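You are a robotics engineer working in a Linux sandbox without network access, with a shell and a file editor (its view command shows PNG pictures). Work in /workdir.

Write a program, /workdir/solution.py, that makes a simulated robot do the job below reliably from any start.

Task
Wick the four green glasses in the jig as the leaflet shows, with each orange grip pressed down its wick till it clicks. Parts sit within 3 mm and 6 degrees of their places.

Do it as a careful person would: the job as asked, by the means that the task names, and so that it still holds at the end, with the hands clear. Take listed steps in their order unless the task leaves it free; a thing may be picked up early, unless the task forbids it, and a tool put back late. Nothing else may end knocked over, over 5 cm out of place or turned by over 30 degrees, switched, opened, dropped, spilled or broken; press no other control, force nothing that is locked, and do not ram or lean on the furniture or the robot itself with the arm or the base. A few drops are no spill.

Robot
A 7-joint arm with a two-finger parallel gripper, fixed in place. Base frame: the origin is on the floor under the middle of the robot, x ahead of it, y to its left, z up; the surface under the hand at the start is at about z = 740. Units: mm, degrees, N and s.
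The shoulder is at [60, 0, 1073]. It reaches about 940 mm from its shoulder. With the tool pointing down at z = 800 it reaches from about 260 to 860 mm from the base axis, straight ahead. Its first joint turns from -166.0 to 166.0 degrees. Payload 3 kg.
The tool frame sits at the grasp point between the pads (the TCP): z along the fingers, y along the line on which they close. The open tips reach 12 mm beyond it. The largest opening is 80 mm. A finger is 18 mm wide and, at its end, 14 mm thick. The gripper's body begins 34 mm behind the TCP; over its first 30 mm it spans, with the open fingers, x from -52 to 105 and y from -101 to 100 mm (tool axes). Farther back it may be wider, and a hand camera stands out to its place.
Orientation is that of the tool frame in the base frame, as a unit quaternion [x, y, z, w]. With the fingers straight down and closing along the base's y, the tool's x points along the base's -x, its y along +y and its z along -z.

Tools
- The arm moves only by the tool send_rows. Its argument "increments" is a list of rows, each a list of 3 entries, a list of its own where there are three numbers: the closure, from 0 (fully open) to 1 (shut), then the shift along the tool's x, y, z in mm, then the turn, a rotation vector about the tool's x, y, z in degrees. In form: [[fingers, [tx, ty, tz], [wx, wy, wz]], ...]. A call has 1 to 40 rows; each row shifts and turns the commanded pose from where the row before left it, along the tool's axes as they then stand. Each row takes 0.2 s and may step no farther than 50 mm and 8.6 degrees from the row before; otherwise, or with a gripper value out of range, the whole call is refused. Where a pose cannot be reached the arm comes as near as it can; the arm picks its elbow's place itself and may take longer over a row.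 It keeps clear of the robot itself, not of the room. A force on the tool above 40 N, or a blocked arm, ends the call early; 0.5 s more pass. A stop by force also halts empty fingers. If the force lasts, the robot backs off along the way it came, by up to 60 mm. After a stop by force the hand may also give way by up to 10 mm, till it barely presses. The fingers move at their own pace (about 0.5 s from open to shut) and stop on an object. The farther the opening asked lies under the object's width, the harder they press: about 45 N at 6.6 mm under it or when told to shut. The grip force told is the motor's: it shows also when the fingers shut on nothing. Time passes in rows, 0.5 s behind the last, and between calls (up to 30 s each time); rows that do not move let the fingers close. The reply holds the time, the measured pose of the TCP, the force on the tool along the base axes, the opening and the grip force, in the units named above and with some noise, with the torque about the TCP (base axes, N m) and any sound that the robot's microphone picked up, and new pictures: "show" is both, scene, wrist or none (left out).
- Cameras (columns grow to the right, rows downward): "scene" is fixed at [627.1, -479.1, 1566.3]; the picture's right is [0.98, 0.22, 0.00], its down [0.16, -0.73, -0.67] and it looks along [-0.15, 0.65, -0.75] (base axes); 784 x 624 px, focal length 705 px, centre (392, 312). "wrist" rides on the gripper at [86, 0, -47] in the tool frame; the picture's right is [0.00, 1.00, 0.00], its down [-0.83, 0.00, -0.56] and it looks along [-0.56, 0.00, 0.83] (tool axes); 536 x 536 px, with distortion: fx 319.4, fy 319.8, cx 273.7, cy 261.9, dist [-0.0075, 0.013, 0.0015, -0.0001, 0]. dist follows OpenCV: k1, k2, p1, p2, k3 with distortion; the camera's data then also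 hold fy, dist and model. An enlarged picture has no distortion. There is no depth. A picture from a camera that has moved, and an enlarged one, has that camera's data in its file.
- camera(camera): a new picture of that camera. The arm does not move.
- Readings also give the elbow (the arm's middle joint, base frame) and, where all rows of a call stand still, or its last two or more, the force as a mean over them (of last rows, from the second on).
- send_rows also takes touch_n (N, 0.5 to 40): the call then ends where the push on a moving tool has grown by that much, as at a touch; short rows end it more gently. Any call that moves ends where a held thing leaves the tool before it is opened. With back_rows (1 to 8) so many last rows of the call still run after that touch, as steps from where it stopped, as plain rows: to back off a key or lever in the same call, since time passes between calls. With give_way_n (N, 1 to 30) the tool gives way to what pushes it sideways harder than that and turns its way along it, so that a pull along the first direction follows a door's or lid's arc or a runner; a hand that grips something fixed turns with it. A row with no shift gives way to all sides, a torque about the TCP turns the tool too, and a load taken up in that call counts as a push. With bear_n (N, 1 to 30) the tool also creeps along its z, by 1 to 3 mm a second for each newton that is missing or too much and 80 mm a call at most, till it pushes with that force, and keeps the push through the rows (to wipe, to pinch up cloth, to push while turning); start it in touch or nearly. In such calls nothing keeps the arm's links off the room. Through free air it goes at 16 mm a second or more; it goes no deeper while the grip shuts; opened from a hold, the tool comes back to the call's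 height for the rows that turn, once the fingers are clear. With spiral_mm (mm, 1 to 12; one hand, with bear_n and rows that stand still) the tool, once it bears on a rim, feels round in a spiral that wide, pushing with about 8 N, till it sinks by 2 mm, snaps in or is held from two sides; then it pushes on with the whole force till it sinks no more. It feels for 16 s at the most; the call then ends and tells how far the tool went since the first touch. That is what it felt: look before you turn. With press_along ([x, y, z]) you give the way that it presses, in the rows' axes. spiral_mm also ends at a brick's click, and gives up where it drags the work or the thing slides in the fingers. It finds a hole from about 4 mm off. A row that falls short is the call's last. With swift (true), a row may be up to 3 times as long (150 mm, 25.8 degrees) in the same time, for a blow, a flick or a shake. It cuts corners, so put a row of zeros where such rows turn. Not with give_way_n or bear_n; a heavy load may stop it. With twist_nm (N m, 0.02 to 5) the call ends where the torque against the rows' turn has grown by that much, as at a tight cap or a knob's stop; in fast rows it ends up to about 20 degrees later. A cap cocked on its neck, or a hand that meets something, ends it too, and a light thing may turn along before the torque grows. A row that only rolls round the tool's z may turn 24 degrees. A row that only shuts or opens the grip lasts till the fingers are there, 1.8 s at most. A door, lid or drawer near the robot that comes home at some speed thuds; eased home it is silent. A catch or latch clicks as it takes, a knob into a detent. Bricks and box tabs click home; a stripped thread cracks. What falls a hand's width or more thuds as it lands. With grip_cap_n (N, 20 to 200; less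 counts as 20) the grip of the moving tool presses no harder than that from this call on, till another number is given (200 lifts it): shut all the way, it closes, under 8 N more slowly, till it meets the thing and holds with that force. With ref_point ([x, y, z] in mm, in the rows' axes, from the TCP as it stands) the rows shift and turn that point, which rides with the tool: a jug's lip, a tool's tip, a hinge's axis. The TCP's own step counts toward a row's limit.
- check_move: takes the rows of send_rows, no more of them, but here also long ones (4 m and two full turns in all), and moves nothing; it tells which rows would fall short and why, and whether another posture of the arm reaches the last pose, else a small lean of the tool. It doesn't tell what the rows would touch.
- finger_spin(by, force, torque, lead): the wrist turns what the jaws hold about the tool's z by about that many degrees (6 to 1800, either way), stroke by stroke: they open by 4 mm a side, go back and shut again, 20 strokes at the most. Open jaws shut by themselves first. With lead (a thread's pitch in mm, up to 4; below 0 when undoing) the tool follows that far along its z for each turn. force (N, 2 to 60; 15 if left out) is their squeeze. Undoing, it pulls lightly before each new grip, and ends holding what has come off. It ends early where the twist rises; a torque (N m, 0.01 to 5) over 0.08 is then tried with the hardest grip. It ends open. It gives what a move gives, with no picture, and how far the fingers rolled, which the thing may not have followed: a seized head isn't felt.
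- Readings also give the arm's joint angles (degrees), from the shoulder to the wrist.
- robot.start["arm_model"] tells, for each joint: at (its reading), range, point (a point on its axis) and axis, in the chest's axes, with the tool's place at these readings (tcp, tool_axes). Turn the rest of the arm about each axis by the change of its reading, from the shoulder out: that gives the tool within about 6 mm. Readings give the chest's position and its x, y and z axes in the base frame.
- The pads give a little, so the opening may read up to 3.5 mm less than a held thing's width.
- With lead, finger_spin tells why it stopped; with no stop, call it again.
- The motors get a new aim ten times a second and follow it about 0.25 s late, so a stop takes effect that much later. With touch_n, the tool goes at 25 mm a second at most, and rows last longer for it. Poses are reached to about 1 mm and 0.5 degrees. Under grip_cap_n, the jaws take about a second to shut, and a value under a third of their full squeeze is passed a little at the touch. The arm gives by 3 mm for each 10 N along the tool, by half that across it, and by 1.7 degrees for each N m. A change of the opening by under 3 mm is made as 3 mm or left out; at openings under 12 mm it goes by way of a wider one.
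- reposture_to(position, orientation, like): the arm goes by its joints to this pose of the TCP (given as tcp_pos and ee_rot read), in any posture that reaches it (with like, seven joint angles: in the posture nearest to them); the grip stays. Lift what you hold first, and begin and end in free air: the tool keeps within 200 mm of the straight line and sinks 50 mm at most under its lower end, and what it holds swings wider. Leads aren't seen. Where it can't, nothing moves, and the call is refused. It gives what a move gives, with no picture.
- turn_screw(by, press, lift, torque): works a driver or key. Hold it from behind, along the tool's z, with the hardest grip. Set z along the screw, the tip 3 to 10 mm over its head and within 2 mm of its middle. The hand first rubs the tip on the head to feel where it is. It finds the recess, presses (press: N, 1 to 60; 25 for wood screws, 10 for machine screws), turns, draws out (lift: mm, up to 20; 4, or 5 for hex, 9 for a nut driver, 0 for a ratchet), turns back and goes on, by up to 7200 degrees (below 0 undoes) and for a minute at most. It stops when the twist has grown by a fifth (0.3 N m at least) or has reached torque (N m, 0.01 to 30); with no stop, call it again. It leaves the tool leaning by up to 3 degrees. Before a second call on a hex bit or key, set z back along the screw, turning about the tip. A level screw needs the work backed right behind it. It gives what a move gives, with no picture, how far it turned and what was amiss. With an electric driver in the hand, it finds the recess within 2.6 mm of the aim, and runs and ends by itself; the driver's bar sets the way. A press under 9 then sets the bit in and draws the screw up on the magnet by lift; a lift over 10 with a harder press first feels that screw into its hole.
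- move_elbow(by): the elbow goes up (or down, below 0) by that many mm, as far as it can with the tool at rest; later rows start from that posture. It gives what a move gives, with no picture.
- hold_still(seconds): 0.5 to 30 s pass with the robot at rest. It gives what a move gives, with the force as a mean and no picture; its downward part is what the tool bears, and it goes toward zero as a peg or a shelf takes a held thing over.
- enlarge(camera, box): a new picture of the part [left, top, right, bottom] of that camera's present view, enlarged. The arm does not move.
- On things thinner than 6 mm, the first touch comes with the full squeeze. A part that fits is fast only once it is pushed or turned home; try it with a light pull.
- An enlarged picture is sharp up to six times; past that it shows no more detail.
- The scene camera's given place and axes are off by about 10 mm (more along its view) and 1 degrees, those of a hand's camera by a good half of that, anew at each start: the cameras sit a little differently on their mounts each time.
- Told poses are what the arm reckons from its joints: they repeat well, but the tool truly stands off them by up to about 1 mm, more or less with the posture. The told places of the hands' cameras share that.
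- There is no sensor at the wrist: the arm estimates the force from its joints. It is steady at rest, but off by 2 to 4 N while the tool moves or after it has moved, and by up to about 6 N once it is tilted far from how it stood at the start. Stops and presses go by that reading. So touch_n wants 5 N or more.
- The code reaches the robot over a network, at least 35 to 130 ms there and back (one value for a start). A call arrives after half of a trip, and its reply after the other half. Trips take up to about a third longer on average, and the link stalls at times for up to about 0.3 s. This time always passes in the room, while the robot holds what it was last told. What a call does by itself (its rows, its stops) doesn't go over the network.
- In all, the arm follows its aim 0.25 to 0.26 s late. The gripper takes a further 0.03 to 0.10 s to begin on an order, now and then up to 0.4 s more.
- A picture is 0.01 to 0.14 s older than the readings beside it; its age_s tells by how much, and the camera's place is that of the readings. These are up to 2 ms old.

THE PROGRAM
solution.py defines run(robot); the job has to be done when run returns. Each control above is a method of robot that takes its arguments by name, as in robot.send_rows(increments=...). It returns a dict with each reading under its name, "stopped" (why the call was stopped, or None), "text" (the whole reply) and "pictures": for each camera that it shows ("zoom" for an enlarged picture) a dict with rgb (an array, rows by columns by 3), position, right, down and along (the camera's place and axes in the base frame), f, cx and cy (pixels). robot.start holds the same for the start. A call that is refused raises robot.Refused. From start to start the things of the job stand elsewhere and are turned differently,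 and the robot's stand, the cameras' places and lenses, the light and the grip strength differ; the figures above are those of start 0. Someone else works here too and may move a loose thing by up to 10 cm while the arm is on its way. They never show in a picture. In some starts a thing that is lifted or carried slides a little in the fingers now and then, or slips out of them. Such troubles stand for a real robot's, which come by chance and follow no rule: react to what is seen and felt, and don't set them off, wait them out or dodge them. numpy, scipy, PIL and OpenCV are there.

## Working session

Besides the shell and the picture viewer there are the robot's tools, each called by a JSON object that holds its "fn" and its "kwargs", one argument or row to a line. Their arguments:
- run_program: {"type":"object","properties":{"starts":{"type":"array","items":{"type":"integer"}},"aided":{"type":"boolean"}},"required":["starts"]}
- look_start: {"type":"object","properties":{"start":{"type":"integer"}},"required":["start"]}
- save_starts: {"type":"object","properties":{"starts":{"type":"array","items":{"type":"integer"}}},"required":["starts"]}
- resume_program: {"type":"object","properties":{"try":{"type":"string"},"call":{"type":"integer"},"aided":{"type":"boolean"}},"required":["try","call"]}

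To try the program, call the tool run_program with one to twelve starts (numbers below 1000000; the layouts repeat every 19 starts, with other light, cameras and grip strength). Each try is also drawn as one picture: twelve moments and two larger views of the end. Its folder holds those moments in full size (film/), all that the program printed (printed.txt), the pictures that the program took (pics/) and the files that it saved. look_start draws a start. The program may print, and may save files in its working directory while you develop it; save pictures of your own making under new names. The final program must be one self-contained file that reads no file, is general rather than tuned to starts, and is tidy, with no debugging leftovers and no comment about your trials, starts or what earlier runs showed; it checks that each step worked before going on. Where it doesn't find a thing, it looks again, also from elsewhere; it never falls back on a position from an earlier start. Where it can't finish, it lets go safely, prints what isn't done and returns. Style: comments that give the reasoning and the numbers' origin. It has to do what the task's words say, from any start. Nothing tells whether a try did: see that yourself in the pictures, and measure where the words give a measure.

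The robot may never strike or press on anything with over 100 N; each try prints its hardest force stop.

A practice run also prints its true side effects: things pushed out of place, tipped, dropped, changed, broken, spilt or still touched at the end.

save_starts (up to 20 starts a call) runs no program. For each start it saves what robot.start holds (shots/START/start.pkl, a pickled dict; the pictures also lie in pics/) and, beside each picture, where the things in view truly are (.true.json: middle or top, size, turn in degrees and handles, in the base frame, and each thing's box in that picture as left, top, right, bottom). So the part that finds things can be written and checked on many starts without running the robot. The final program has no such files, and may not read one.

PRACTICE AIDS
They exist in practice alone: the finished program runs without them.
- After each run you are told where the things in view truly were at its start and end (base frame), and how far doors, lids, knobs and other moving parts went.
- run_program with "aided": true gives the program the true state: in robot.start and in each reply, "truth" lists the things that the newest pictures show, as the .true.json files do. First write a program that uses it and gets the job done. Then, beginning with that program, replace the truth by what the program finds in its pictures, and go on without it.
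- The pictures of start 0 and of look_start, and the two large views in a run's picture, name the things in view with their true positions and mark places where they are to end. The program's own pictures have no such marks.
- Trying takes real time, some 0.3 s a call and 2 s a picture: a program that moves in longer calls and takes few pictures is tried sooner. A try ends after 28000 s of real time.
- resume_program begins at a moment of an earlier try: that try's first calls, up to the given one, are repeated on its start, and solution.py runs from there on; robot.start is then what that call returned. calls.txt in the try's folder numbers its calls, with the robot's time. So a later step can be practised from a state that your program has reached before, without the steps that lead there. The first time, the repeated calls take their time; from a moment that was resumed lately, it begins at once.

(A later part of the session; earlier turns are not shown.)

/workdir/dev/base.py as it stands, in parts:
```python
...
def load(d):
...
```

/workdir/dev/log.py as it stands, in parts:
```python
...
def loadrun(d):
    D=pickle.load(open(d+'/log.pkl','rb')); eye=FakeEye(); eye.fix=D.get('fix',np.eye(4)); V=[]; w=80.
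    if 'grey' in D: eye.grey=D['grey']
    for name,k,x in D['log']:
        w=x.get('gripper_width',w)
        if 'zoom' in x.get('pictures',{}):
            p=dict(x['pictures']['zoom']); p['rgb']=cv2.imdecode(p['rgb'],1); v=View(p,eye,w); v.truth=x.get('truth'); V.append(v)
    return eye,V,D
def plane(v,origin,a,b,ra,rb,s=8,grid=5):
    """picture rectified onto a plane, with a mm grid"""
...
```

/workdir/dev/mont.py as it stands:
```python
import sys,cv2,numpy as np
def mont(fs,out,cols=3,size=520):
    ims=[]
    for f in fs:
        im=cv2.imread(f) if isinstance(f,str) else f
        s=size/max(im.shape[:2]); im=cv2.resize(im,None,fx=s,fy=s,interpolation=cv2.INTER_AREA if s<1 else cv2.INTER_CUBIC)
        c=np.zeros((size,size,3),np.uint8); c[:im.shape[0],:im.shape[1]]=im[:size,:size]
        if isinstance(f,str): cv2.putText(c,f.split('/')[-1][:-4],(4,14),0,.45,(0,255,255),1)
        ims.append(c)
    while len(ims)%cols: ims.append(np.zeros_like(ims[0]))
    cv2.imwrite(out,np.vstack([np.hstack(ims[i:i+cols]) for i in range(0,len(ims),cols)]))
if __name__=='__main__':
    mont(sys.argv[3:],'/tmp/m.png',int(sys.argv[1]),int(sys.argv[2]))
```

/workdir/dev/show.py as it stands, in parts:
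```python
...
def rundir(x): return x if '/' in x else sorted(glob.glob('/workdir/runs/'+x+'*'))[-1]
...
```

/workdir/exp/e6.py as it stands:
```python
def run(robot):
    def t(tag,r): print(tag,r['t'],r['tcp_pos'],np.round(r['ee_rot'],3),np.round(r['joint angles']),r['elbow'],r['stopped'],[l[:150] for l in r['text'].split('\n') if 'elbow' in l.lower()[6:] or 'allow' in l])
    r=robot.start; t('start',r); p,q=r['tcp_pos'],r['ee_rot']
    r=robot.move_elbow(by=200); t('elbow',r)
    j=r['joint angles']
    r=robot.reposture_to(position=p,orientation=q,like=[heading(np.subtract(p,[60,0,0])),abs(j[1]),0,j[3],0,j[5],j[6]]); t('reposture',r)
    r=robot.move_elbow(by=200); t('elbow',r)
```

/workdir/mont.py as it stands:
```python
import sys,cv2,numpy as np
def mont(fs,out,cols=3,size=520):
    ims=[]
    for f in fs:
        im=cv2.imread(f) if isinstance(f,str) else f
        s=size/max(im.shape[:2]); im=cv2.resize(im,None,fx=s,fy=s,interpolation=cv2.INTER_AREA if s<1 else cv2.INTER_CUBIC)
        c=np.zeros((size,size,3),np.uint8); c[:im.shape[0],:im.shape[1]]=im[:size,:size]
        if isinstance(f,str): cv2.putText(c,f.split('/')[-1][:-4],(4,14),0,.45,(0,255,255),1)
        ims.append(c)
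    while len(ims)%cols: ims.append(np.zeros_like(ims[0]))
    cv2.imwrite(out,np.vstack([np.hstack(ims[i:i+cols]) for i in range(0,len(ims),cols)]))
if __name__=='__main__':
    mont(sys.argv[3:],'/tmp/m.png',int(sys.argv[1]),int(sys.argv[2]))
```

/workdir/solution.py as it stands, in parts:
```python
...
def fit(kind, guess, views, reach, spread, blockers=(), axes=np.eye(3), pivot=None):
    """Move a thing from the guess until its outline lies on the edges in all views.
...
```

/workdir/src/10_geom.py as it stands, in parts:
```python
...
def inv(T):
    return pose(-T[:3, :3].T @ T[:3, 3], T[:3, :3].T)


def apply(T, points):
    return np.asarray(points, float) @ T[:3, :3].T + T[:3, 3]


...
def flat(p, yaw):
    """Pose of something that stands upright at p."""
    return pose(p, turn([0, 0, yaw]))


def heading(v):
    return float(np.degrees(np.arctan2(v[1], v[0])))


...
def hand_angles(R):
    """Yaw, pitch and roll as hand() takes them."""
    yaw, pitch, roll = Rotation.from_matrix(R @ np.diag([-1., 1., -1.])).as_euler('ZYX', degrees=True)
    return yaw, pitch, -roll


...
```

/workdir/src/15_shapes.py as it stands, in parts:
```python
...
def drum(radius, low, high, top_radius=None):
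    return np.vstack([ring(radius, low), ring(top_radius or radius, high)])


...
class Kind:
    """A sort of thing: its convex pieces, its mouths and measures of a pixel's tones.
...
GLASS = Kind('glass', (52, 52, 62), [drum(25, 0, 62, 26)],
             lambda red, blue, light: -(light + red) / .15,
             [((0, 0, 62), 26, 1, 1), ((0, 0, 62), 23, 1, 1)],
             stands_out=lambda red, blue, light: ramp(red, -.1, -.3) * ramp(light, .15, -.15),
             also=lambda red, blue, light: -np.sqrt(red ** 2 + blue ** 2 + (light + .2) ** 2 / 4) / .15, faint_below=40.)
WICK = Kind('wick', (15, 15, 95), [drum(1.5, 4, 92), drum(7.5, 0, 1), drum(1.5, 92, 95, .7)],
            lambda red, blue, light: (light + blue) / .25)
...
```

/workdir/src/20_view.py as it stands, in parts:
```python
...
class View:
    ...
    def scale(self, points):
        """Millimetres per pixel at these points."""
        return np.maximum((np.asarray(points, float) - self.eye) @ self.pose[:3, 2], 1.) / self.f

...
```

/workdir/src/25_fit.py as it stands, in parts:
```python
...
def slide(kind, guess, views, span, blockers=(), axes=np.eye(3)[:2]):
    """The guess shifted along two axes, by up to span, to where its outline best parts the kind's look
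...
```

View /workdir/start0/pics/000_scene.png

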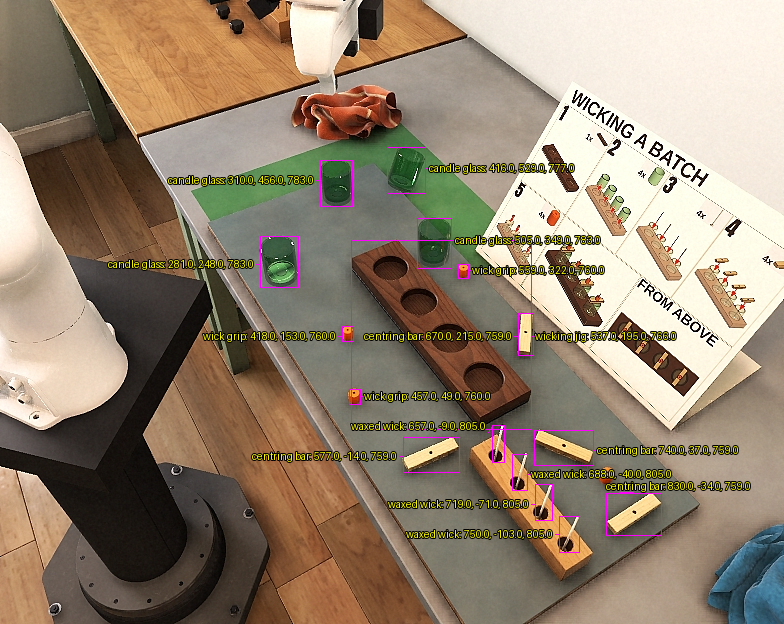

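```bash
cd /workdir && cat runs/017_start5/steps.txt; cat dev/base.py dev/refit.py dev/show.py; ls runs/017_start5; sed -n 1,200p runs/016_start5/steps.txt | grep -n -i -A9 'PICK wick' | cut -c1-170 | head -70
```

```text
[601.9 343.  903.7] 2.0
hover 330.4 [602.12 343.07 903.82] [601.0, 343.0, 880.0] [833.0, 928.0] 1
hover 334.2 [602.12 343.17 903.82] [601.0, 342.0, 881.0] [833.0, 929.0] 1
hover 337.9 [602.12 343.17 903.82] [601.0, 343.0, 882.0] [834.0, 929.0] 1
low 343.9 [603.05 343.95 851.14] [602.0, 343.0, 831.0] [783.0, 878.0] 1
ax0 -3.0 [-2.7 -0.3  8.2] 349.1 [605.72 346.04 842.3 ] [605.0, 346.0, 823.0] [775.0, 870.0] 1
ax0 -2.5 [-2.4  0.3  7.3] 354.8 [605.   346.08 843.71] [604.0, 346.0, 822.0] [775.0, 870.0] 1
ax0 -2.0 [-2.  0.  9.] 360.5 [604.63 345.75 841.91] [603.0, 345.0, 821.0] [774.0, 869.0] 1
ax0 -1.5 [-1.9  0.1 10.8] 366.9 [604.46 345.67 840.38] [604.0, 345.0, 821.0] [773.0, 868.0] 2
ax0 -1.0 [-1.2  0.  11.1] 373.1 [604.27 345.16 839.88] [603.0, 344.0, 821.0] [773.0, 868.0] 1
ax0 -0.5 [-0.4  0.2 12.4] 379.1 [603.44 344.74 838.72] [602.0, 344.0, 821.0] [773.0, 868.0] 1
ax0 +0.0 [-0.   0.3 12.8] 385.1 [603.2  344.49 838.06] [602.0, 344.0, 821.0] [773.0, 868.0] 1
ax0 +0.5 [ 0.5 -0.3 11.2] 391.4 [603.28 344.05 839.69] [602.0, 344.0, 821.0] [773.0, 868.0] 1
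ax0 +1.0 [ 1.1 -0.7 12.3] 397.5 [602.66 343.24 838.45] [602.0, 343.0, 820.0] [773.0, 868.0] 0
ax0 +1.5 [ 1.4 -0.3 13.5] 403.4 [602.38 343.05 837.69] [602.0, 343.0, 821.0] [773.0, 868.0] 0
ax0 +2.0 [ 2.  0. 14.] 409.6 [601.66 343.24 836.96] [601.0, 343.0, 821.0] [773.0, 868.0] 1
ax0 +2.5 [ 2.2  0.  13.7] 415.5 [601.67 343.05 837.17] [601.0, 343.0, 822.0] [774.0, 870.0] 1
ax0 +3.0 [ 3.3  0.1 14. ] 421.6 [600.47 342.48 836.8 ] [600.0, 342.0, 823.0] [775.0, 870.0] 1
ax1 -3.0 [-0.1 -3.2 13.9] 427.6 [605.19 341.77 837.02] [604.0, 342.0, 823.0] [775.0, 870.0] 1
ax1 -2.5 [-0.3 -2.2 14.1] 433.6 [605.07 342.86 836.59] [604.0, 342.0, 823.0] [776.0, 871.0] 1
ax1 -2.0 [ 0.2 -2.  14.3] 439.6 [604.3  342.84 836.7 ] [604.0, 342.0, 823.0] [776.0, 871.0] 1
ax1 -1.5 [ 0.1 -1.6 14. ] 445.6 [604.09 343.24 836.99] [604.0, 343.0, 824.0] [776.0, 871.0] 1
ax1 -1.0 [ 0. -1. 14.] 451.6 [603.79 343.43 837.07] [603.0, 343.0, 823.0] [776.0, 871.0] 1
ax1 -0.5 [-0.1 -0.6 14.1] 457.6 [603.39 343.84 836.98] [603.0, 344.0, 822.0] [775.0, 870.0] 0
ax1 +0.0 [-0.8  0.3 12. ] 463.5 [603.38 345.05 839.09] [603.0, 345.0, 822.0] [775.0, 870.0] 0
ax1 +0.5 [ 0.1  1.  13.9] 469.6 [602.38 345.05 836.89] [602.0, 344.0, 821.0] [773.0, 868.0] 1
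ax1 +1.0 [-0.4  0.9 13.9] 475.6 [602.68 345.46 837.09] [602.0, 345.0, 821.0] [773.0, 868.0] 1
ax1 +1.5 [-0.1  1.2 13.8] 481.6 [602.29 345.45 837.1 ] [601.0, 345.0, 822.0] [774.0, 870.0] 1
ax1 +2.0 [-0.   1.8 13.9] 487.6 [602.1  345.73 836.88] [601.0, 345.0, 823.0] [775.0, 871.0] 1
ax1 +2.5 [-0.2  2.5 13.7] 493.6 [601.79 346.13 837.08] [601.0, 346.0, 824.0] [776.0, 872.0] 1
ax1 +3.0 [ 0.2  2.5 13.8] 499.5 [601.38 346.26 836.8 ] [600.0, 346.0, 823.0] [776.0, 871.0] 1
before spiral 504.4 [601.18 342.55 837.19] [600.0, 342.0, 824.0] [776.0, 871.0] 1
(2.5, 0) stopped in row 3: the force on the tool passed its limit at 90 N (the readings are from after the stop); the commanded pose is now the measured one []
after spiral 521.6 [608.   340.4  837.45] [607.0, 339.0, 824.0] [776.0, 873.0] 6
before spiral 526.4 [604.93 342.65 837.77] [604.0, 342.0, 825.0] [776.0, 873.0] 5
(0, -2.5) None []
after spiral 543.7 [602.51 348.26 834.01] [602.0, 348.0, 821.0] [773.0, 869.0] 4
before spiral 549.0 [602.43 344.54 837.77] [602.0, 344.0, 825.0] [776.0, 873.0] 4
(0, 0) stopped in row 3: the force on the tool passed its limit at 40 N (the readings are from after the stop); the commanded pose is now the measured one []
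after spiral 559.3 [606.56 342.83 834.28] [605.0, 342.0, 821.0] [773.0, 869.0] 2
before spiral 564.5 [603.5  347.07 836.93] [602.0, 346.0, 824.0] [776.0, 872.0] 2
(-2, 2) stopped in row 3: the force on the tool passed its limit at 50 N (the readings are from after the stop); the commanded pose is now the measured one []
after spiral 565.6 [603.87 347.65 835.57] [602.0, 347.0, 822.0] [774.0, 871.0] 4
import sys,pickle,time,glob,os,json
sys.path.insert(0,'/workdir')
for f in sorted(glob.glob('/workdir/src/*.py')): exec(compile(open(f).read(),f,'exec'))
from mont import mont
np.set_printoptions(precision=2,suppress=True,linewidth=170)
class FakeEye:
    def __init__(s):
        st=pickle.load(open('/workdir/shots/2/start.pkl','rb'))
        s.told_mount=inv(pose(st['tcp_pos'],Rotation.from_quat(st['ee_rot']).as_matrix()))@camera_pose(st['pictures']['wrist'])
        s.fix=np.eye(4); s.grey=np.array([88.,88.,80.])
def load(d):
    eye=FakeEye(); V=[]; T={}
    for t,x in pickle.load(open(d+'/log.pkl','rb')):
        if 'zoom' in x.get('pictures',{}):
            p=dict(x['pictures']['zoom']); p['rgb']=cv2.imdecode(p['rgb'],1); V.append(View(p,eye,80.))
            for q in x.get('truth',[]): T[(q['name'],tuple(q['centre']))]=q
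    f=d+'/cal.pkl'
    if not os.path.exists(f): pickle.dump(calibrate(V),open(f,'wb'))
    eye.fix,P=pickle.load(open(f,'rb'))
    for v in V: v.update()
    return eye,V,list(T.values()),P
def draw(kind,T,v,size=300,pad=1.25,reach=.7,only=None):
    p,o,h=outline(kind,T,v); px=v.pixels(p); use=v.sees(p)
    off,tr=find_edges(kind,v,px,o,h,max(reach/v.scale(p).mean(),3))
    c=(px.max(0)+px.min(0))/2; half=max((px.max(0)-px.min(0)).max()/2*pad,12); s=size/2/half
    im=cv2.warpAffine(v.rgb[:,:,::-1].copy(),np.array([[s,0,size/2-s*c[0]],[0,s,size/2-s*c[1]]]),(size,size),flags=cv2.INTER_CUBIC)
    for q,n,a,t,u in zip(px,o,off,tr,use):
        f=lambda q:tuple(int(k) for k in ((q-c)*s+size/2)*16)
        cv2.circle(im,f(q),14,(255,0,255) if u else (128,128,128),-1,cv2.LINE_AA,4)
        if t>.25 and u: cv2.circle(im,f(q+n*a),10,(0,255,255),-1,cv2.LINE_AA,4)
    return im
"""refit.py kind RUN... : repeats the logged fits with the present code"""
exec(open('/workdir/dev/show.py').read().split("if __name__")[0])
def truth_err(kind,T,v):
    C=[t for t in v.truth or [] if t['name'].split()[-1]==kind.name]
    if not C: return None,None
    m=apply(T,kind.middle); t=min(C,key=lambda t:np.linalg.norm(t['centre']-m)); return m-t['centre'],t['tilt']
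if __name__=='__main__':
  for r in sys.argv[2:]:
    eye,V,D=loadrun(rundir(r))
    for i,(name,guess,T,vs,a,k,sup) in enumerate(D['fits']):
        if name!=sys.argv[1]: continue
        f=fit(KINDS[name],guess,[V[n] for n in vs],*a,**k); e0,t=truth_err(KINDS[name],T,V[vs[-1]]); e,_=truth_err(KINDS[name],f.T,V[vs[-1]])
        print(r,i,'%.2f>%.2f'%(sup,f.support),np.round(e0,1),np.round(e,1),'tilt %.1f>%.1f/%s'%(angle_between(T[:3,2],UP),angle_between(f.T[:3,2],UP),t))
"""show.py RUN fit# ... | vN : overlays of logged fits / plain views"""
exec(open('/workdir/dev/log.py').read())
KINDS={k.name:k for k in (BOARD,JIG,STAND,LEAFLET,GLASS,WICK,BAR,GRIP)}
def rundir(x): return x if '/' in x else sorted(glob.glob('/workdir/runs/'+x+'*'))[-1]
if __name__=='__main__':
    eye,V,D=loadrun(rundir(sys.argv[1])); ims=[]; size=int(os.environ.get('S',400))
    for a in sys.argv[2:]:
        if a[0]=='v': im=cv2.resize(V[int(a[1:])].rgb[:,:,::-1].copy(),(size,size),interpolation=cv2.INTER_AREA); cv2.putText(im,a,(2,14),0,.5,(0,255,255)); ims.append(im); continue
        name,guess,T,vs,aa,kk,sup=D['fits'][int(a)]
        for n in vs:
            im=draw(KINDS[name],T,V[n],size); cv2.putText(im,'#%s v%d %.2f'%(a,n,sup),(2,14),0,.5,(0,255,255)); ims.append(im)
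    mont(ims,'/tmp/m.png',min(len(ims),1800//size),size)
calls.txt
film
film.png
log.pkl
pics
printed.txt
solution.py
steps.txt
80:PICK wick [317, -61, 804.4] tilt 0 hand [-5, 0, 0] key [0. 0. 0.] open 19.0 site 0 [54, 0, 0] cost 1.0 call 147
81-      fit#28 wick v38 sup 1.00 moved [1.  0.1 0. ] 0.0deg err [ 0.2  0.8 -0.5] tilt 0.3/0
82-   width 2.0 31.4
83-      fit#29 wick v39 sup 0.62 moved [-0.2  0.3  0.1] 0.3deg err [ 0.2  0.5 -1.7] tilt 0.2/1
84-      fit#30 glass v39 sup 0.91 moved [-0.4 -0.5 -0. ] 0.0deg err [-0.1  0.8 -1.1] tilt 0.1/0
85-      fit#31 wick v40 sup 0.97 moved [ 0.3  1.  -0. ] 1.1deg err [ 0.1  0.8 -0.6] tilt 1.1/0
86:PICK wick [362, -61, 804.5] tilt 0 hand [-2, 0, 0] key [0. 0. 0.] open 19.0 site 1 [43, 0, 0] cost 1.0 call 159
87-      fit#32 wick v41 sup 1.00 moved [ 0.6  0.4 -0. ] 0.0deg err [ 0.2 -0.1 -0.5] tilt 0.1/0
88-   width 2.0 32.6
89-      fit#33 wick v42 sup 0.60 moved [ 0.2 -0.  -0.6] 0.6deg err [ 1.  -0.5  0.2] tilt 0.8/1
90-      fit#34 glass v42 sup 0.94 moved [-1.  -0.2 -0. ] 0.0deg err [-0.2 -0.  -1. ] tilt 0.1/0
91-   touch 7 above goal 6.8 F [-1.9  0.6  2.1]  
92-      fit#35 wick v43 sup 0.99 moved [-0.2  0.7 -0. ] 0.5deg err [-0.4  0.7 -0.5] tilt 0.5/0
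93:PICK wick [273, -61, 804.5] tilt 0 hand [-4, 0, 0] key [0. 0. 0.] open 19.0 site 2 [40, 0, 0] cost 1.0 call 171
94-      fit#36 wick v44 sup 1.00 moved [0.9 0.4 0. ] 0.0deg err [ 1.2  0.2 -0.5] tilt 0.0/0
95-   width 2.0 31.4
96-      fit#37 wick v45 sup 0.66 moved [ 0.7  0.4 -0.5] 0.2deg err [ 2.4  0.4 -2.1] tilt 0.1/1
97-      fit#38 glass v45 sup 0.89 moved [-0.6 -0.3 -0. ] 0.0deg err [-0.6 -0.7 -0.9] tilt 0.1/0
98-   touch 7 above goal 3.1 F [-3.6  1.6 -0.4]  
99-      fit#39 wick v46 sup 0.82 moved [ 2.1 -0.6 -0.1] 2.9deg err [-13.6 -10.3   0.4] tilt 2.9/23
100:PICK wick [229, -61, 804.5] tilt 0 hand [1, 0, 0] key [0. 0. 0.] open 19.0 site 3 [31, 0, 0] cost 1.1 call 183
101-      fit#40 wick v47 sup 1.00 moved [ 0.5  0.4 -0. ] 0.1deg err [ 0.5  0.3 -0.5] tilt 0.1/0
102-   width 2.0 32.1
103-      fit#41 wick v48 sup 0.56 moved [0.1 0.4 0.3] 0.6deg err [ 0.2  0.8 -0.6] tilt 0.5/0
104-      fit#42 glass v48 sup 0.82 moved [-0.2 -0.5  0. ] 0.0deg err [ 0.1  0.7 -0.8] tilt 0.1/0
105-   touch 7 above goal 4.7 F [-2.6 -1.  -1.6]  
106-      fit#43 wick v49 sup 1.00 moved [-0.3 -0.  -0. ] 0.3deg err [ 0.7  0.8 -0.5] tilt 0.3/0
107-PICK bar [369, 44, 758.8] tilt 0 hand [45, -7, 0] key [ -7.5 -24.    0. ] open 32 site 0 [45, -8, 0] cost 4.9 call 195
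108-      fit#44 bar v50 sup 0.95 moved [-0.7 -0.8 -0.1] 0.0deg err [-1.3 -0.7 -0.4] tilt 0.1/0
109-   width 15.1 32.2
```

```bash
cd /workdir && cat > /tmp/a.py <<'E'
exec(open('/workdir/dev/show.py').read().split("if __name__")[0])
eye,V,D=loadrun(rundir('017_start5'))
print(len(V))
ims=[]
for n in (0,3,4,5,8,11,14,17,18,21,24,25,27,30,31):
    im=cv2.resize(V[n].rgb[:,:,::-1].copy(),(330,330),interpolation=cv2.INTER_AREA); cv2.putText(im,str(n),(2,14),0,.5,(0,255,255)); ims.append(im)
mont(ims,'/tmp/m.png',5,330)
print(V[4].rgb.shape,V[5].f, V[5].scale(np.array([603,344,775.])))
E
python3 /tmp/a.py
```

```text
39
(536, 536, 3) 1923.5 0.06957813241272967
```

View /tmp/m.png

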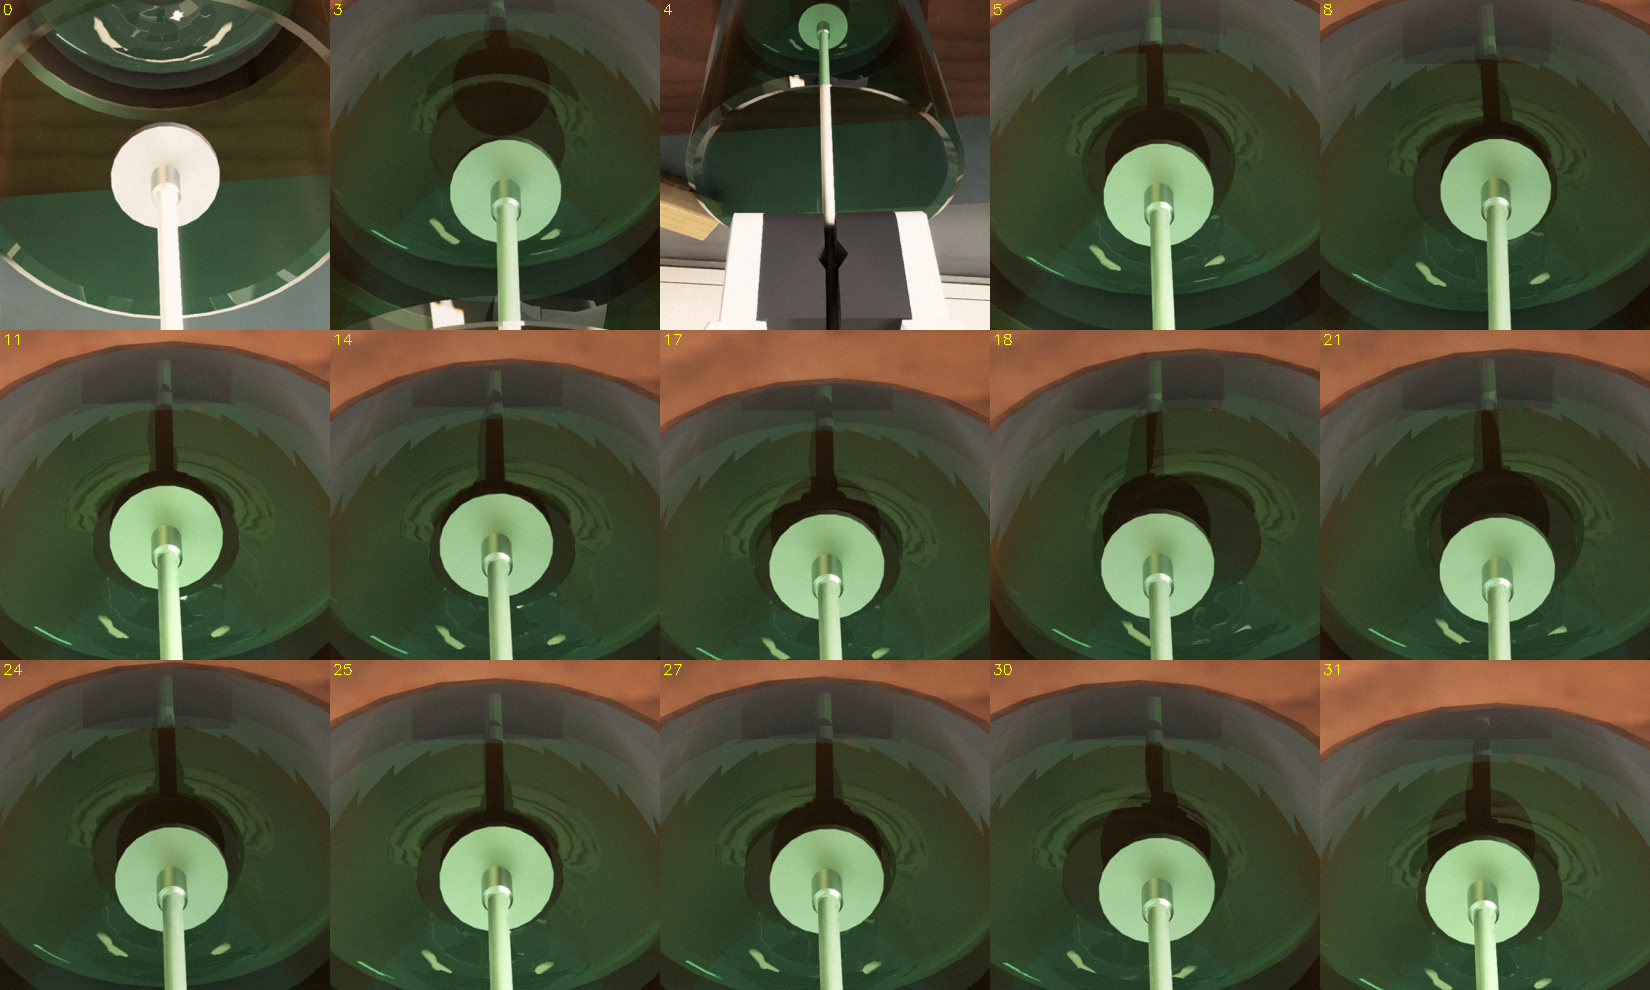

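```bash
cd /workdir && cat > /tmp/a.py <<'E'
exec(open('/workdir/dev/show.py').read().split("if __name__")[0])
eye,V,D=loadrun(rundir('017_start5'))
TABS=[Kind('tab',(15,15*s,1),[drum(7.5,0,.6)*(1,s,1)],WICK.looks) for s in (.7,.76,.82,.88,.94,1)]
g=fit(GLASS,flat((603,344,766.5),0),[V[4]],3,[2,2,.2,.05,.05,.5]); print(g.T[:3,3],g.support)
L=[l for l in open('runs/017_start5/steps.txt') if l.startswith(('ax','before','after'))]
for v,l in zip(V[5:],L):
    R=v.tool[:3,:3]; yaw=heading(R[:,0])
    G=flat((*v.tool[:2,3],773),yaw)
    G,_=slide(TABS[2],G,[v],8)
    F=[fit(k,G,[v],1.5,[2,2,.01,.01,.01,.01]) for k in TABS]
    f=max(F,key=lambda f:f.support)
    print(l[:9],l.split('] [')[-1][:6],np.round([x.support for x in F],2),((f.T[:3,3]-g.T[:3,3])@R)[:2].round(2),'spread %.2f'%np.ptp([x.T[:3,3]@R[:,1] for x in F[1:4]]))
E
python3 /tmp/a.py
```

```text
[601.98 343.22 766.48] 0.5250808988776996
ax0 -3.0  775.0, [0.58 0.65 0.95 0.78 0.6  0.56] [-5.31 -0.18] spread 0.65
ax0 -2.5  775.0, [0.53 0.64 0.95 0.79 0.65 0.57] [-4.38 -0.04] spread 0.46
ax0 -2.0  774.0, [0.46 0.67 0.95 0.66 0.59 0.52] [-2.81  0.22] spread 0.28
ax0 -1.5  773.0, [0.5  0.7  0.93 0.59 0.57 0.57] [-2.06  1.09] spread 0.36
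ax0 -1.0  773.0, [0.5  0.67 0.94 0.65 0.59 0.54] [-1.63  0.32] spread 0.34
ax0 -0.5  773.0, [0.51 0.69 0.93 0.57 0.59 0.69] [-0.88  0.49] spread 0.38
ax0 +0.0  773.0, [0.51 0.67 0.94 0.68 0.66 0.53] [-0.96 -0.06] spread 0.29
ax0 +0.5  773.0, [0.54 0.69 0.94 0.64 0.57 0.65] [-0.97 -0.64] spread 0.32
ax0 +1.0  773.0, [0.53 0.71 0.95 0.61 0.66 0.51] [-0.14 -0.08] spread 0.37
ax0 +1.5  773.0, [0.52 0.66 0.94 0.72 0.61 0.67] [-0.17 -0.66] spread 0.44
ax0 +2.0  773.0, [0.54 0.65 0.95 0.69 0.63 0.55] [-0.21 -0.54] spread 0.45
ax0 +2.5  774.0, [0.56 0.62 0.94 0.93 0.63 0.63] [-1.24 -0.15] spread 0.55
ax0 +3.0  775.0, [0.56 0.6  0.82 0.96 0.72 0.7 ] [-0.7   0.19] spread 0.61
ax1 -3.0  775.0, [0.56 0.61 0.95 0.93 0.65 0.66] [-3.91 -3.31] spread 0.53
ax1 -2.5  776.0, [0.57 0.59 0.77 0.94 0.67 0.56] [-4.68 -1.9 ] spread 0.64
ax1 -2.0  776.0, [0.56 0.6  0.85 0.96 0.69 0.62] [-4.2 -1.8] spread 0.61
ax1 -1.5  776.0, [0.56 0.59 0.72 0.96 0.74 0.64] [-4.62 -0.38] spread 0.97
ax1 -1.0  776.0, [0.57 0.59 0.74 0.94 0.66 0.63] [-4.24 -0.64] spread 0.66
ax1 -0.5  775.0, [0.57 0.63 0.96 0.86 0.68 0.62] [-3.17 -0.12] spread 0.51
ax1 +0.0  775.0, [0.57 0.62 0.93 0.94 0.65 0.61] [-3.96  0.85] spread 0.57
ax1 +0.5  773.0, [0.52 0.65 0.94 0.73 0.61 0.59] [-1.27  0.88] spread 0.42
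ax1 +1.0  773.0, [0.5  0.64 0.94 0.72 0.53 0.51] [-1.29  2.13] spread 0.19
ax1 +1.5  774.0, [0.53 0.65 0.95 0.8  0.67 0.58] [-2.    1.25] spread 0.46
ax1 +2.0  775.0, [0.57 0.62 0.88 0.95 0.66 0.62] [-2.87  1.61] spread 0.59
ax1 +2.5  776.0, [0.55 0.6  0.74 0.94 0.69 0.6 ] [-3.67  2.51] spread 0.68
ax1 +3.0  776.0, [0.56 0.62 0.87 0.94 0.65 0.61] [-2.91  2.49] spread 0.60
before sp 776.0, [0.55 0.62 0.93 0.94 0.67 0.6 ] [-0.98 -0.63] spread 0.58
after spi 776.0, [0.46 0.53 0.63 0.82 0.71 0.55] [-0.51 -6.49] spread 0.87
before sp 776.0, [0.55 0.63 0.75 0.78 0.59 0.65] [-0.31 -1.22] spread 0.64
after spi 773.0, [0.52 0.77 0.53 0.52 0.51 0.38] [-0.89  3.95] spread 0.88
before sp 776.0, [0.4  0.53 0.81 0.82 0.63 0.65] [-1.24  0.74] spread 0.18
after spi 773.0, [0.48 0.7  0.84 0.55 0.53 0.5 ] [-1.3  -2.53] spread 0.37
before sp 776.0, [0.51 0.65 0.93 0.89 0.61 0.56] [-3.48  2.5 ] spread 0.48
after spi 774.0, [0.4  0.54 0.77 0.76 0.55 0.5 ] [-1.63  4.37] spread 0.42
```

```bash
cd /workdir && cat > /tmp/a.py <<'E'
exec(open('/workdir/dev/show.py').read().split("if __name__")[0])
eye,V,D=loadrun(rundir('017_start5'))
ims=[]
for n in (8,9,11,12,24,25,26,27):
    v=V[n]; R=V[5].tool[:3,:3]; o=np.array([602,343.2,775.7])
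    im=plane(v,o,R[:,1]*[1,1,0],R[:,0]*[1,1,0],(-16,16),(-14,22),s=13,grid=4); cv2.putText(im,str(n),(200,30),0,.7,(0,255,255)); ims.append(im)
    print(n,np.round(hand_angles(v.tool[:3,:3]),2),v.tool[:3,3])
cv2.imwrite('/tmp/m.png',np.vstack([np.hstack(ims[:4]),np.hstack(ims[4:])]))
for name,k,x in D['log'][30:42]:
    p=x['pictures'].get('zoom'); print(name,x.get('t'),x.get('tcp_pos'),x.get('ee_rot'),p and (p['position'],p['right'],p.get('age_s')))
E
python3 /tmp/a.py
```

```text
8 [40.27  0.15  0.01] [603.66 346.   840.58]
9 [40.27  0.15  0.01] [603.46 345.49 840.07]
11 [40.25  0.1  -0.02] [602.39 344.82 838.26]
12 [40.26  0.15  0.02] [602.48 344.38 839.88]
24 [40.26  0.15  0.02] [602.57 345.38 839.28]
25 [40.26  0.14  0.01] [601.58 345.38 837.09]
26 [40.26  0.14  0.01] [601.87 345.79 837.29]
27 [40.26  0.14  0.01] [601.48 345.78 837.3 ]
send_rows 370.3 [604.2, 345.4, 850.8] [-0.344, 0.939, 0.0, -0.001] None
send_rows 373.1 [603.9, 345.1, 839.9] [-0.344, 0.939, 0.0, -0.001] None
enlarge None None None (array([538.8, 290.2, 887.2]), array([-0.65,  0.76, -0.  ]), 0.109)
send_rows 374.2 [603.8, 345.0, 845.5] [-0.344, 0.939, 0.0, -0.001] None
send_rows 375.4 [603.4, 344.0, 850.4] [-0.344, 0.939, 0.0, -0.001] None
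send_rows 376.6 [603.7, 345.0, 851.5] [-0.344, 0.939, 0.0, -0.001] None
send_rows 379.1 [603.1, 344.7, 838.6] [-0.344, 0.939, -0.001, -0.002] None
enlarge None None None (array([538. , 289.8, 886.1]), array([-0.65,  0.76, -0.  ]), 0.11)
send_rows 380.2 [603.2, 344.5, 843.3] [-0.344, 0.939, 0.0, -0.001] None
send_rows 381.4 [603.0, 344.7, 850.6] [-0.344, 0.939, 0.0, -0.001] None
send_rows 382.5 [603.3, 344.8, 851.5] [-0.344, 0.939, 0.0, -0.001] None
send_rows 385.1 [602.8, 344.5, 838.2] [-0.344, 0.939, 0.0, -0.001] None
```

View /tmp/m.png

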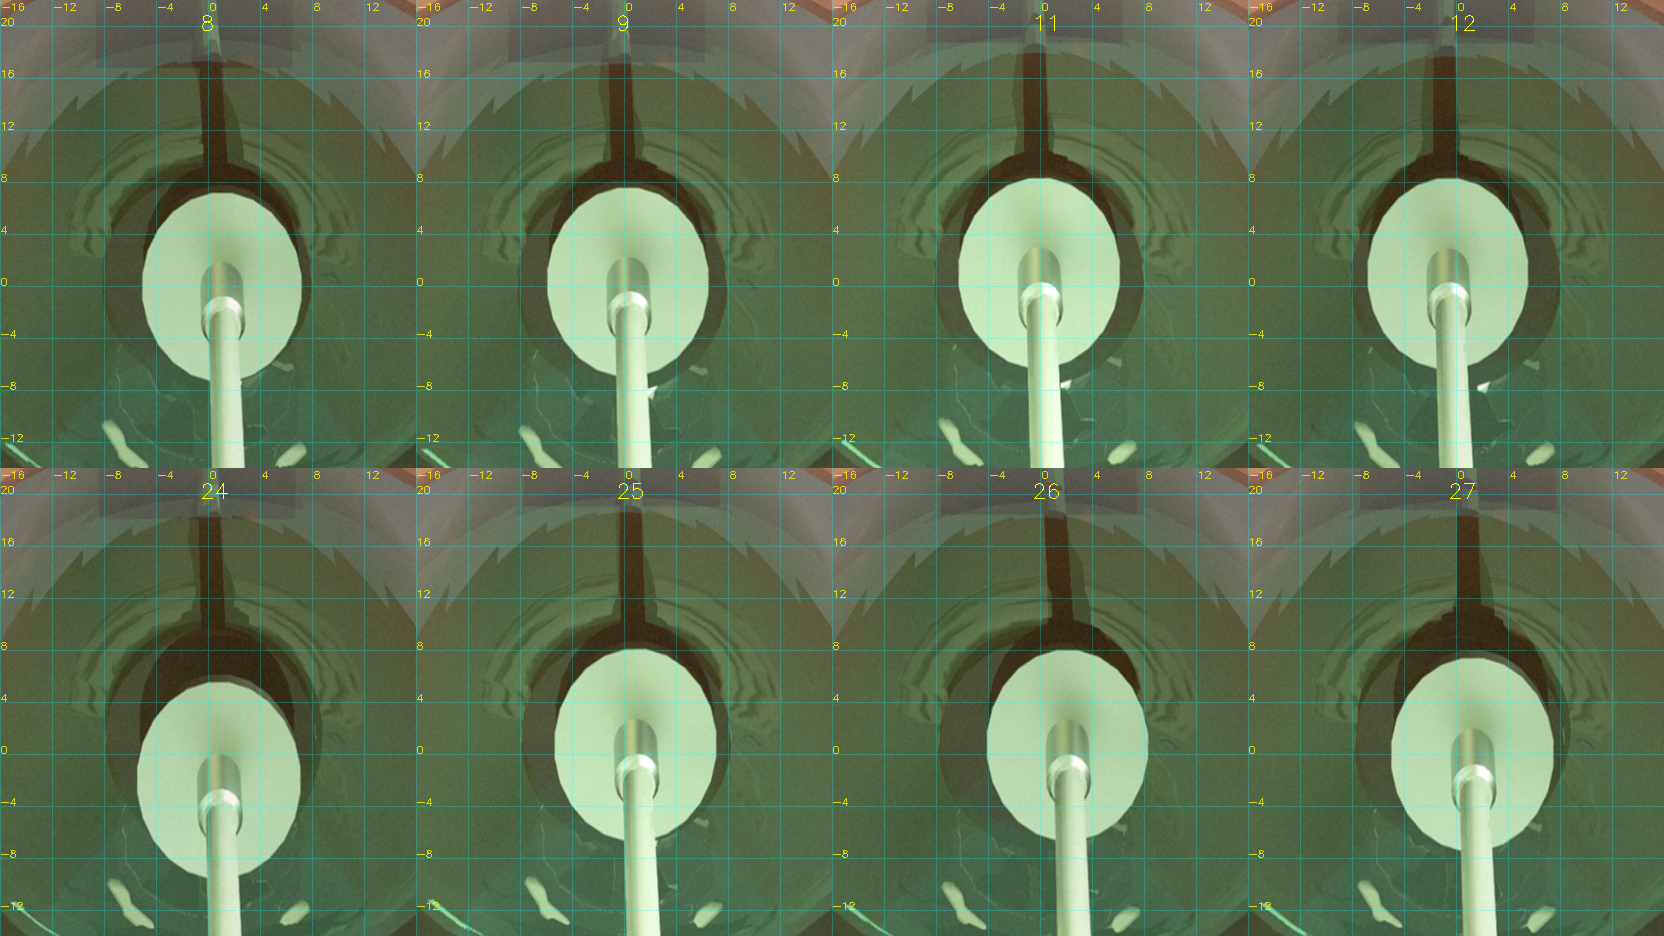

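```bash
cd /workdir && cat > /tmp/a.py <<'E'
exec(open('/workdir/dev/show.py').read().split("if __name__")[0])
TABS=[Kind('tab',(15,15*s,1),[drum(7.5,0,.6)*(1,s,1)],WICK.looks) for s in (.64,.7,.76,.82,.88,.94,1)]
def tab(v,G):
    G,_=slide(TABS[3],G,[v],8)
    F=[fit(k,G,[v],1.5,[2,2,.01,.01,.01,.01]) for k in TABS]
    i=np.argmax([f.support for f in F]); return i,F[i].support.__round__(2),apply(inv(v.tool),F[i].T[:3,3]).round(2)
eye,V,D=loadrun(rundir('017_start5'))
for n in (0,1,2,3,4):
    v=V[n]; print(n,tab(v,flat(apply(v.tool,(0,0,69)),heading(v.tool[:3,0]))))
print([tab(v,flat(apply(v.tool,(0,0,63)),heading(v.tool[:3,0])))[2][1] for v in V[5:31]])
for r in ('015_start12','016_start2','016_start3','016_start4','016_start5','016_start8'):
    eye,V,D=loadrun(rundir(r))
    for name,guess,T,vs,a,k,sup in D['fits']:
        if name=='wick' and np.allclose(a[1],[3,.3,3,.5,5,.5]):
            v=V[vs[0]]; print(r,v.opening,tab(v,flat(guess[:3,3],heading(v.tool[:3,0]))),apply(inv(v.tool),guess[:3,3]).round(1))
E
python3 /tmp/a.py
```

```text
0 (np.int64(3), 0.92, array([ 1.97, -1.07, 69.01]))
1 (np.int64(3), 0.93, array([ 1.41,  0.09, 69.  ]))
2 (np.int64(3), 0.92, array([ 0.86, -0.98, 69.  ]))
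3 (np.int64(3), 0.94, array([-0.36,  0.11, 69.  ]))
4 (np.int64(3), 0.96, array([-0.35,  0.13, 69.  ]))
[np.float64(-0.88), np.float64(-1.25), np.float64(-0.94), np.float64(-0.11), np.float64(-0.62), np.float64(-0.55), np.float64(-1.09), np.float64(-1.31), np.float64(-0.46), np.float64(-1.06), np.float64(-1.55), np.float64(-1.03), np.float64(-1.01), np.float64(-0.92), np.float64(-0.38), np.float64(-0.8), np.float64(0.15), np.float64(-0.39), np.float64(-0.45), np.float64(-0.5), np.float64(-1.04), np.float64(0.07), np.float64(-1.03), np.float64(-1.02), np.float64(-0.59), np.float64(-1.02)]
015_start12 2.0 (np.int64(4), 0.98, array([-0.48, -0.92, 73.92])) [-0.9 -1.  73.9]
015_start12 2.0 (np.int64(4), 0.98, array([-0.64, -0.47, 73.71])) [-1.1 -0.8 73.7]
015_start12 2.0 (np.int64(4), 0.98, array([-1.12, -0.26, 73.73])) [-1.2 -1.  73.7]
015_start12 2.0 (np.int64(4), 0.98, array([-1.88, -0.2 , 73.54])) [-2.  -1.2 73.5]
016_start2 2.0 (np.int64(3), 0.98, array([ 1.33, -0.24, 73.48])) [ 0.7  0.1 73.5]
016_start2 2.0 (np.int64(3), 0.98, array([-0.92, -0.27, 73.7 ])) [-0.9 -0.3 73.7]
016_start2 2.0 (np.int64(3), 0.98, array([ 0.8 , -0.15, 74.06])) [ 0.7  0.2 74.1]
016_start2 2.0 (np.int64(4), 0.96, array([-0.21, -1.32, 73.06])) [ 0.1 -0.1 73.1]
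016_start3 2.1 (np.int64(4), 0.98, array([-3.17, -0.23, 74.02])) [-1.1 -0.9 74. ]
016_start3 2.1 (np.int64(4), 0.98, array([-1.11, -0.93, 73.62])) [-0.4 -0.8 73.6]
016_start3 2.1 (np.int64(3), 0.98, array([ 0.87,  0.74, 74.29])) [-0.  -0.9 74.3]
016_start3 2.1 (np.int64(4), 0.98, array([-1.27, -0.42, 73.63])) [-0.1 -0.8 73.6]
016_start4 2.0 (np.int64(2), 0.98, array([-0.2 , -0.45, 73.47])) [-1.1 -0.6 73.5]
016_start4 2.0 (np.int64(3), 0.98, array([ 1.02,  0.89, 73.98])) [-0.6 -0.6 74. ]
016_start4 2.0 (np.int64(3), 0.98, array([-0.28,  0.97, 73.49])) [-1.1 -0.4 73.5]
016_start4 2.0 (np.int64(4), 0.98, array([-1.14, -0.56, 73.58])) [-1.3 -0.6 73.6]
016_start5 2.0 (np.int64(4), 0.98, array([ 0.09,  0.21, 74.23])) [ 0.7 -0.9 74.2]
016_start5 2.0 (np.int64(3), 0.98, array([ 0.4 , -0.95, 74.84])) [-0.4 -0.7 74.8]
016_start5 2.0 (np.int64(3), 0.98, array([-1.22, -0.89, 73.3 ])) [-0.6 -0.8 73.3]
016_start5 2.0 (np.int64(4), 0.98, array([-0.58,  0.17, 73.71])) [ 0.3 -0.9 73.7]
016_start8 2.0 (np.int64(4), 0.99, array([ 0.72, -1.53, 73.7 ])) [-0.1 -0.3 73.7]
016_start8 2.0 (np.int64(4), 0.98, array([ 0.82,  0.02, 72.85])) [-0.5 -0.4 72.8]
016_start8 2.0 (np.int64(3), 0.98, array([-1.05,  0.03, 73.73])) [-0.4 -0.4 73.7]
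016_start8 2.0 (np.int64(3), 0.98, array([-1.43, -1.51, 73.4 ])) [-1.  -0.2 73.4]
```

```bash
cd /workdir && cat runs/018_start7/printed.txt runs/019_start7/printed.txt | cut -c1-260; python3 - <<'E'
import pickle
D=pickle.load(open('/workdir/runs/016_start7/log.pkl','rb'))
for n,k,x in D['log']:
    if any('reach' in key for key in x):
        print({a:b for a,b in x.items() if a not in('truth','pictures')}); break
E
cat dev/joints.py
```

```text
start 405.6 [427.6, 503.4, 1010.9] [-0.09  0.99 -0.01 -0.09] [ 86.  25. -39.  98.  23.  72.  29.] [127.0, 186.9, 1332.1] None ["joints allow a turn about the tool's z of: [110.0, -250.0]"]
elbow 406.8 [427.4, 503.6, 1011.0] [-0.09  0.99 -0.01 -0.09] [ 74.  22. -25.  98.  16.  70.  33.] [146.0, 171.1, 1337.9] None []
reposture 408.3 [427.7, 503.5, 1011.1] [-0.09  0.99 -0.01 -0.09] [52. 20.  0. 99.  7. 68. 39.] [174.9, 147.2, 1341.1] None []
elbow 409.1 [427.5, 503.6, 1010.9] [-0.09  0.99 -0.01 -0.09] [52. 20.  0. 99.  7. 68. 39.] [174.9, 147.2, 1341.1] None []
start 513.2 [463.5, 466.9, 1011.3] [-0.38  0.92 -0.    0.  ] [164. -61. -91. 103. -62.  83.  40.] [348.3, 2.1, 1227.1] None ["joints allow a turn about the tool's z of: [80.0, -250.0]"]
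elbow 514.1 [463.3, 466.8, 1011.3] [-0.38  0.92 -0.    0.  ] [164. -59. -92. 103. -60.  82.  39.] [344.0, 3.1, 1233.9] None []
reposture 519.1 [463.4, 467.2, 1011.1] [-0.38  0.92 -0.    0.  ] [ 14.  19.  39. 107. -14.  59.  14.] [206.9, 88.9, 1351.2] None []
elbow 520.5 [463.2, 467.2, 1011.3] [-0.38  0.92 -0.    0.  ] [ 36.  16.  14. 108.  -5.  58.   8.] [178.9, 112.1, 1356.1] None []
{'stopped': None, 'text': "t: 513.2\ntcp_pos: [463.6, 466.9, 1011.3]\nee_rot: [-0.382, 0.924, -0.002, 0.001]\nft_force: [0.5, -1.0, 1.5]\ntorque: [0.24, 0.14, 0.36]\ngripper_width: 65.7\ngripper_force: 0.0\njoint angles: [163.7, -60.6, -90.9, 103.1, -61.5, 83.0, 39.9]\nelbow: [347.9, 2.1, 1226.9]\nout of reach, approached as far as the arm can: row 7 (row 7: joint 1 at its end (1 is at the shoulder); short by 32.0 mm and 0.0 degrees)\njoints allow a turn about the tool's z of: [80.0, -250.0]\nchest position: [0.1, 0.0, 1073.0]\nchest axes: [[1.0, 0.0, 0.0], [0.0, 1.0, 0.0], [0.0, 0.0, 1.0]]", 't': 513.2, 'tcp_pos': [463.6, 466.9, 1011.3], 'ee_rot': [-0.382, 0.924, -0.002, 0.001], 'ft_force': [0.5, -1.0, 1.5], 'torque': [0.24, 0.14, 0.36], 'gripper_width': 65.7, 'gripper_force': 0.0, 'joint angles': [163.7, -60.6, -90.9, 103.1, -61.5, 83.0, 39.9], 'elbow': [347.9, 2.1, 1226.9], 'out of reach, approached as far as the arm can': 'row 7 (row 7: joint 1 at its end (1 is at the shoulder); short by 32.0 mm and 0.0 degrees)', "joints allow a turn about the tool's z of": [80.0, -250.0], 'chest position': [0.1, 0.0, 1073.0], 'chest axes': [[1.0, 0.0, 0.0], [0.0, 1.0, 0.0], [0.0, 0.0, 1.0]]}
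import sys,glob,pickle,numpy as np
for r in sys.argv[1:]:
  for d in sorted(glob.glob('/workdir/runs/'+r+'*')):
    D=pickle.load(open(d+'/log.pkl','rb')); Q=[(i,q) for i,(n,k,q) in enumerate(D['log']) if 'joint angles' in q]
    J=np.array([q['joint angles'] for i,q in Q]); E=np.array([q['elbow'] for i,q in Q])
    short=[i for i,q in Q if any('reach' in k for k in q)]
    print(d.split('/')[-1],'min',J.min(0).round().astype(int),'max',J.max(0).round().astype(int),'elbow z',E[:,2].min(),'short',len(short),short[:6])
    if len(sys.argv)==2 and '_' in r:
        for i,q in Q[::6][:32]: print(i,np.round(q['tcp_pos']).astype(int),np.round(q['joint angles']).astype(int),np.round(q['elbow']).astype(int))
        print([k for k in D['log'][short[0]][2]] if short else '')
```

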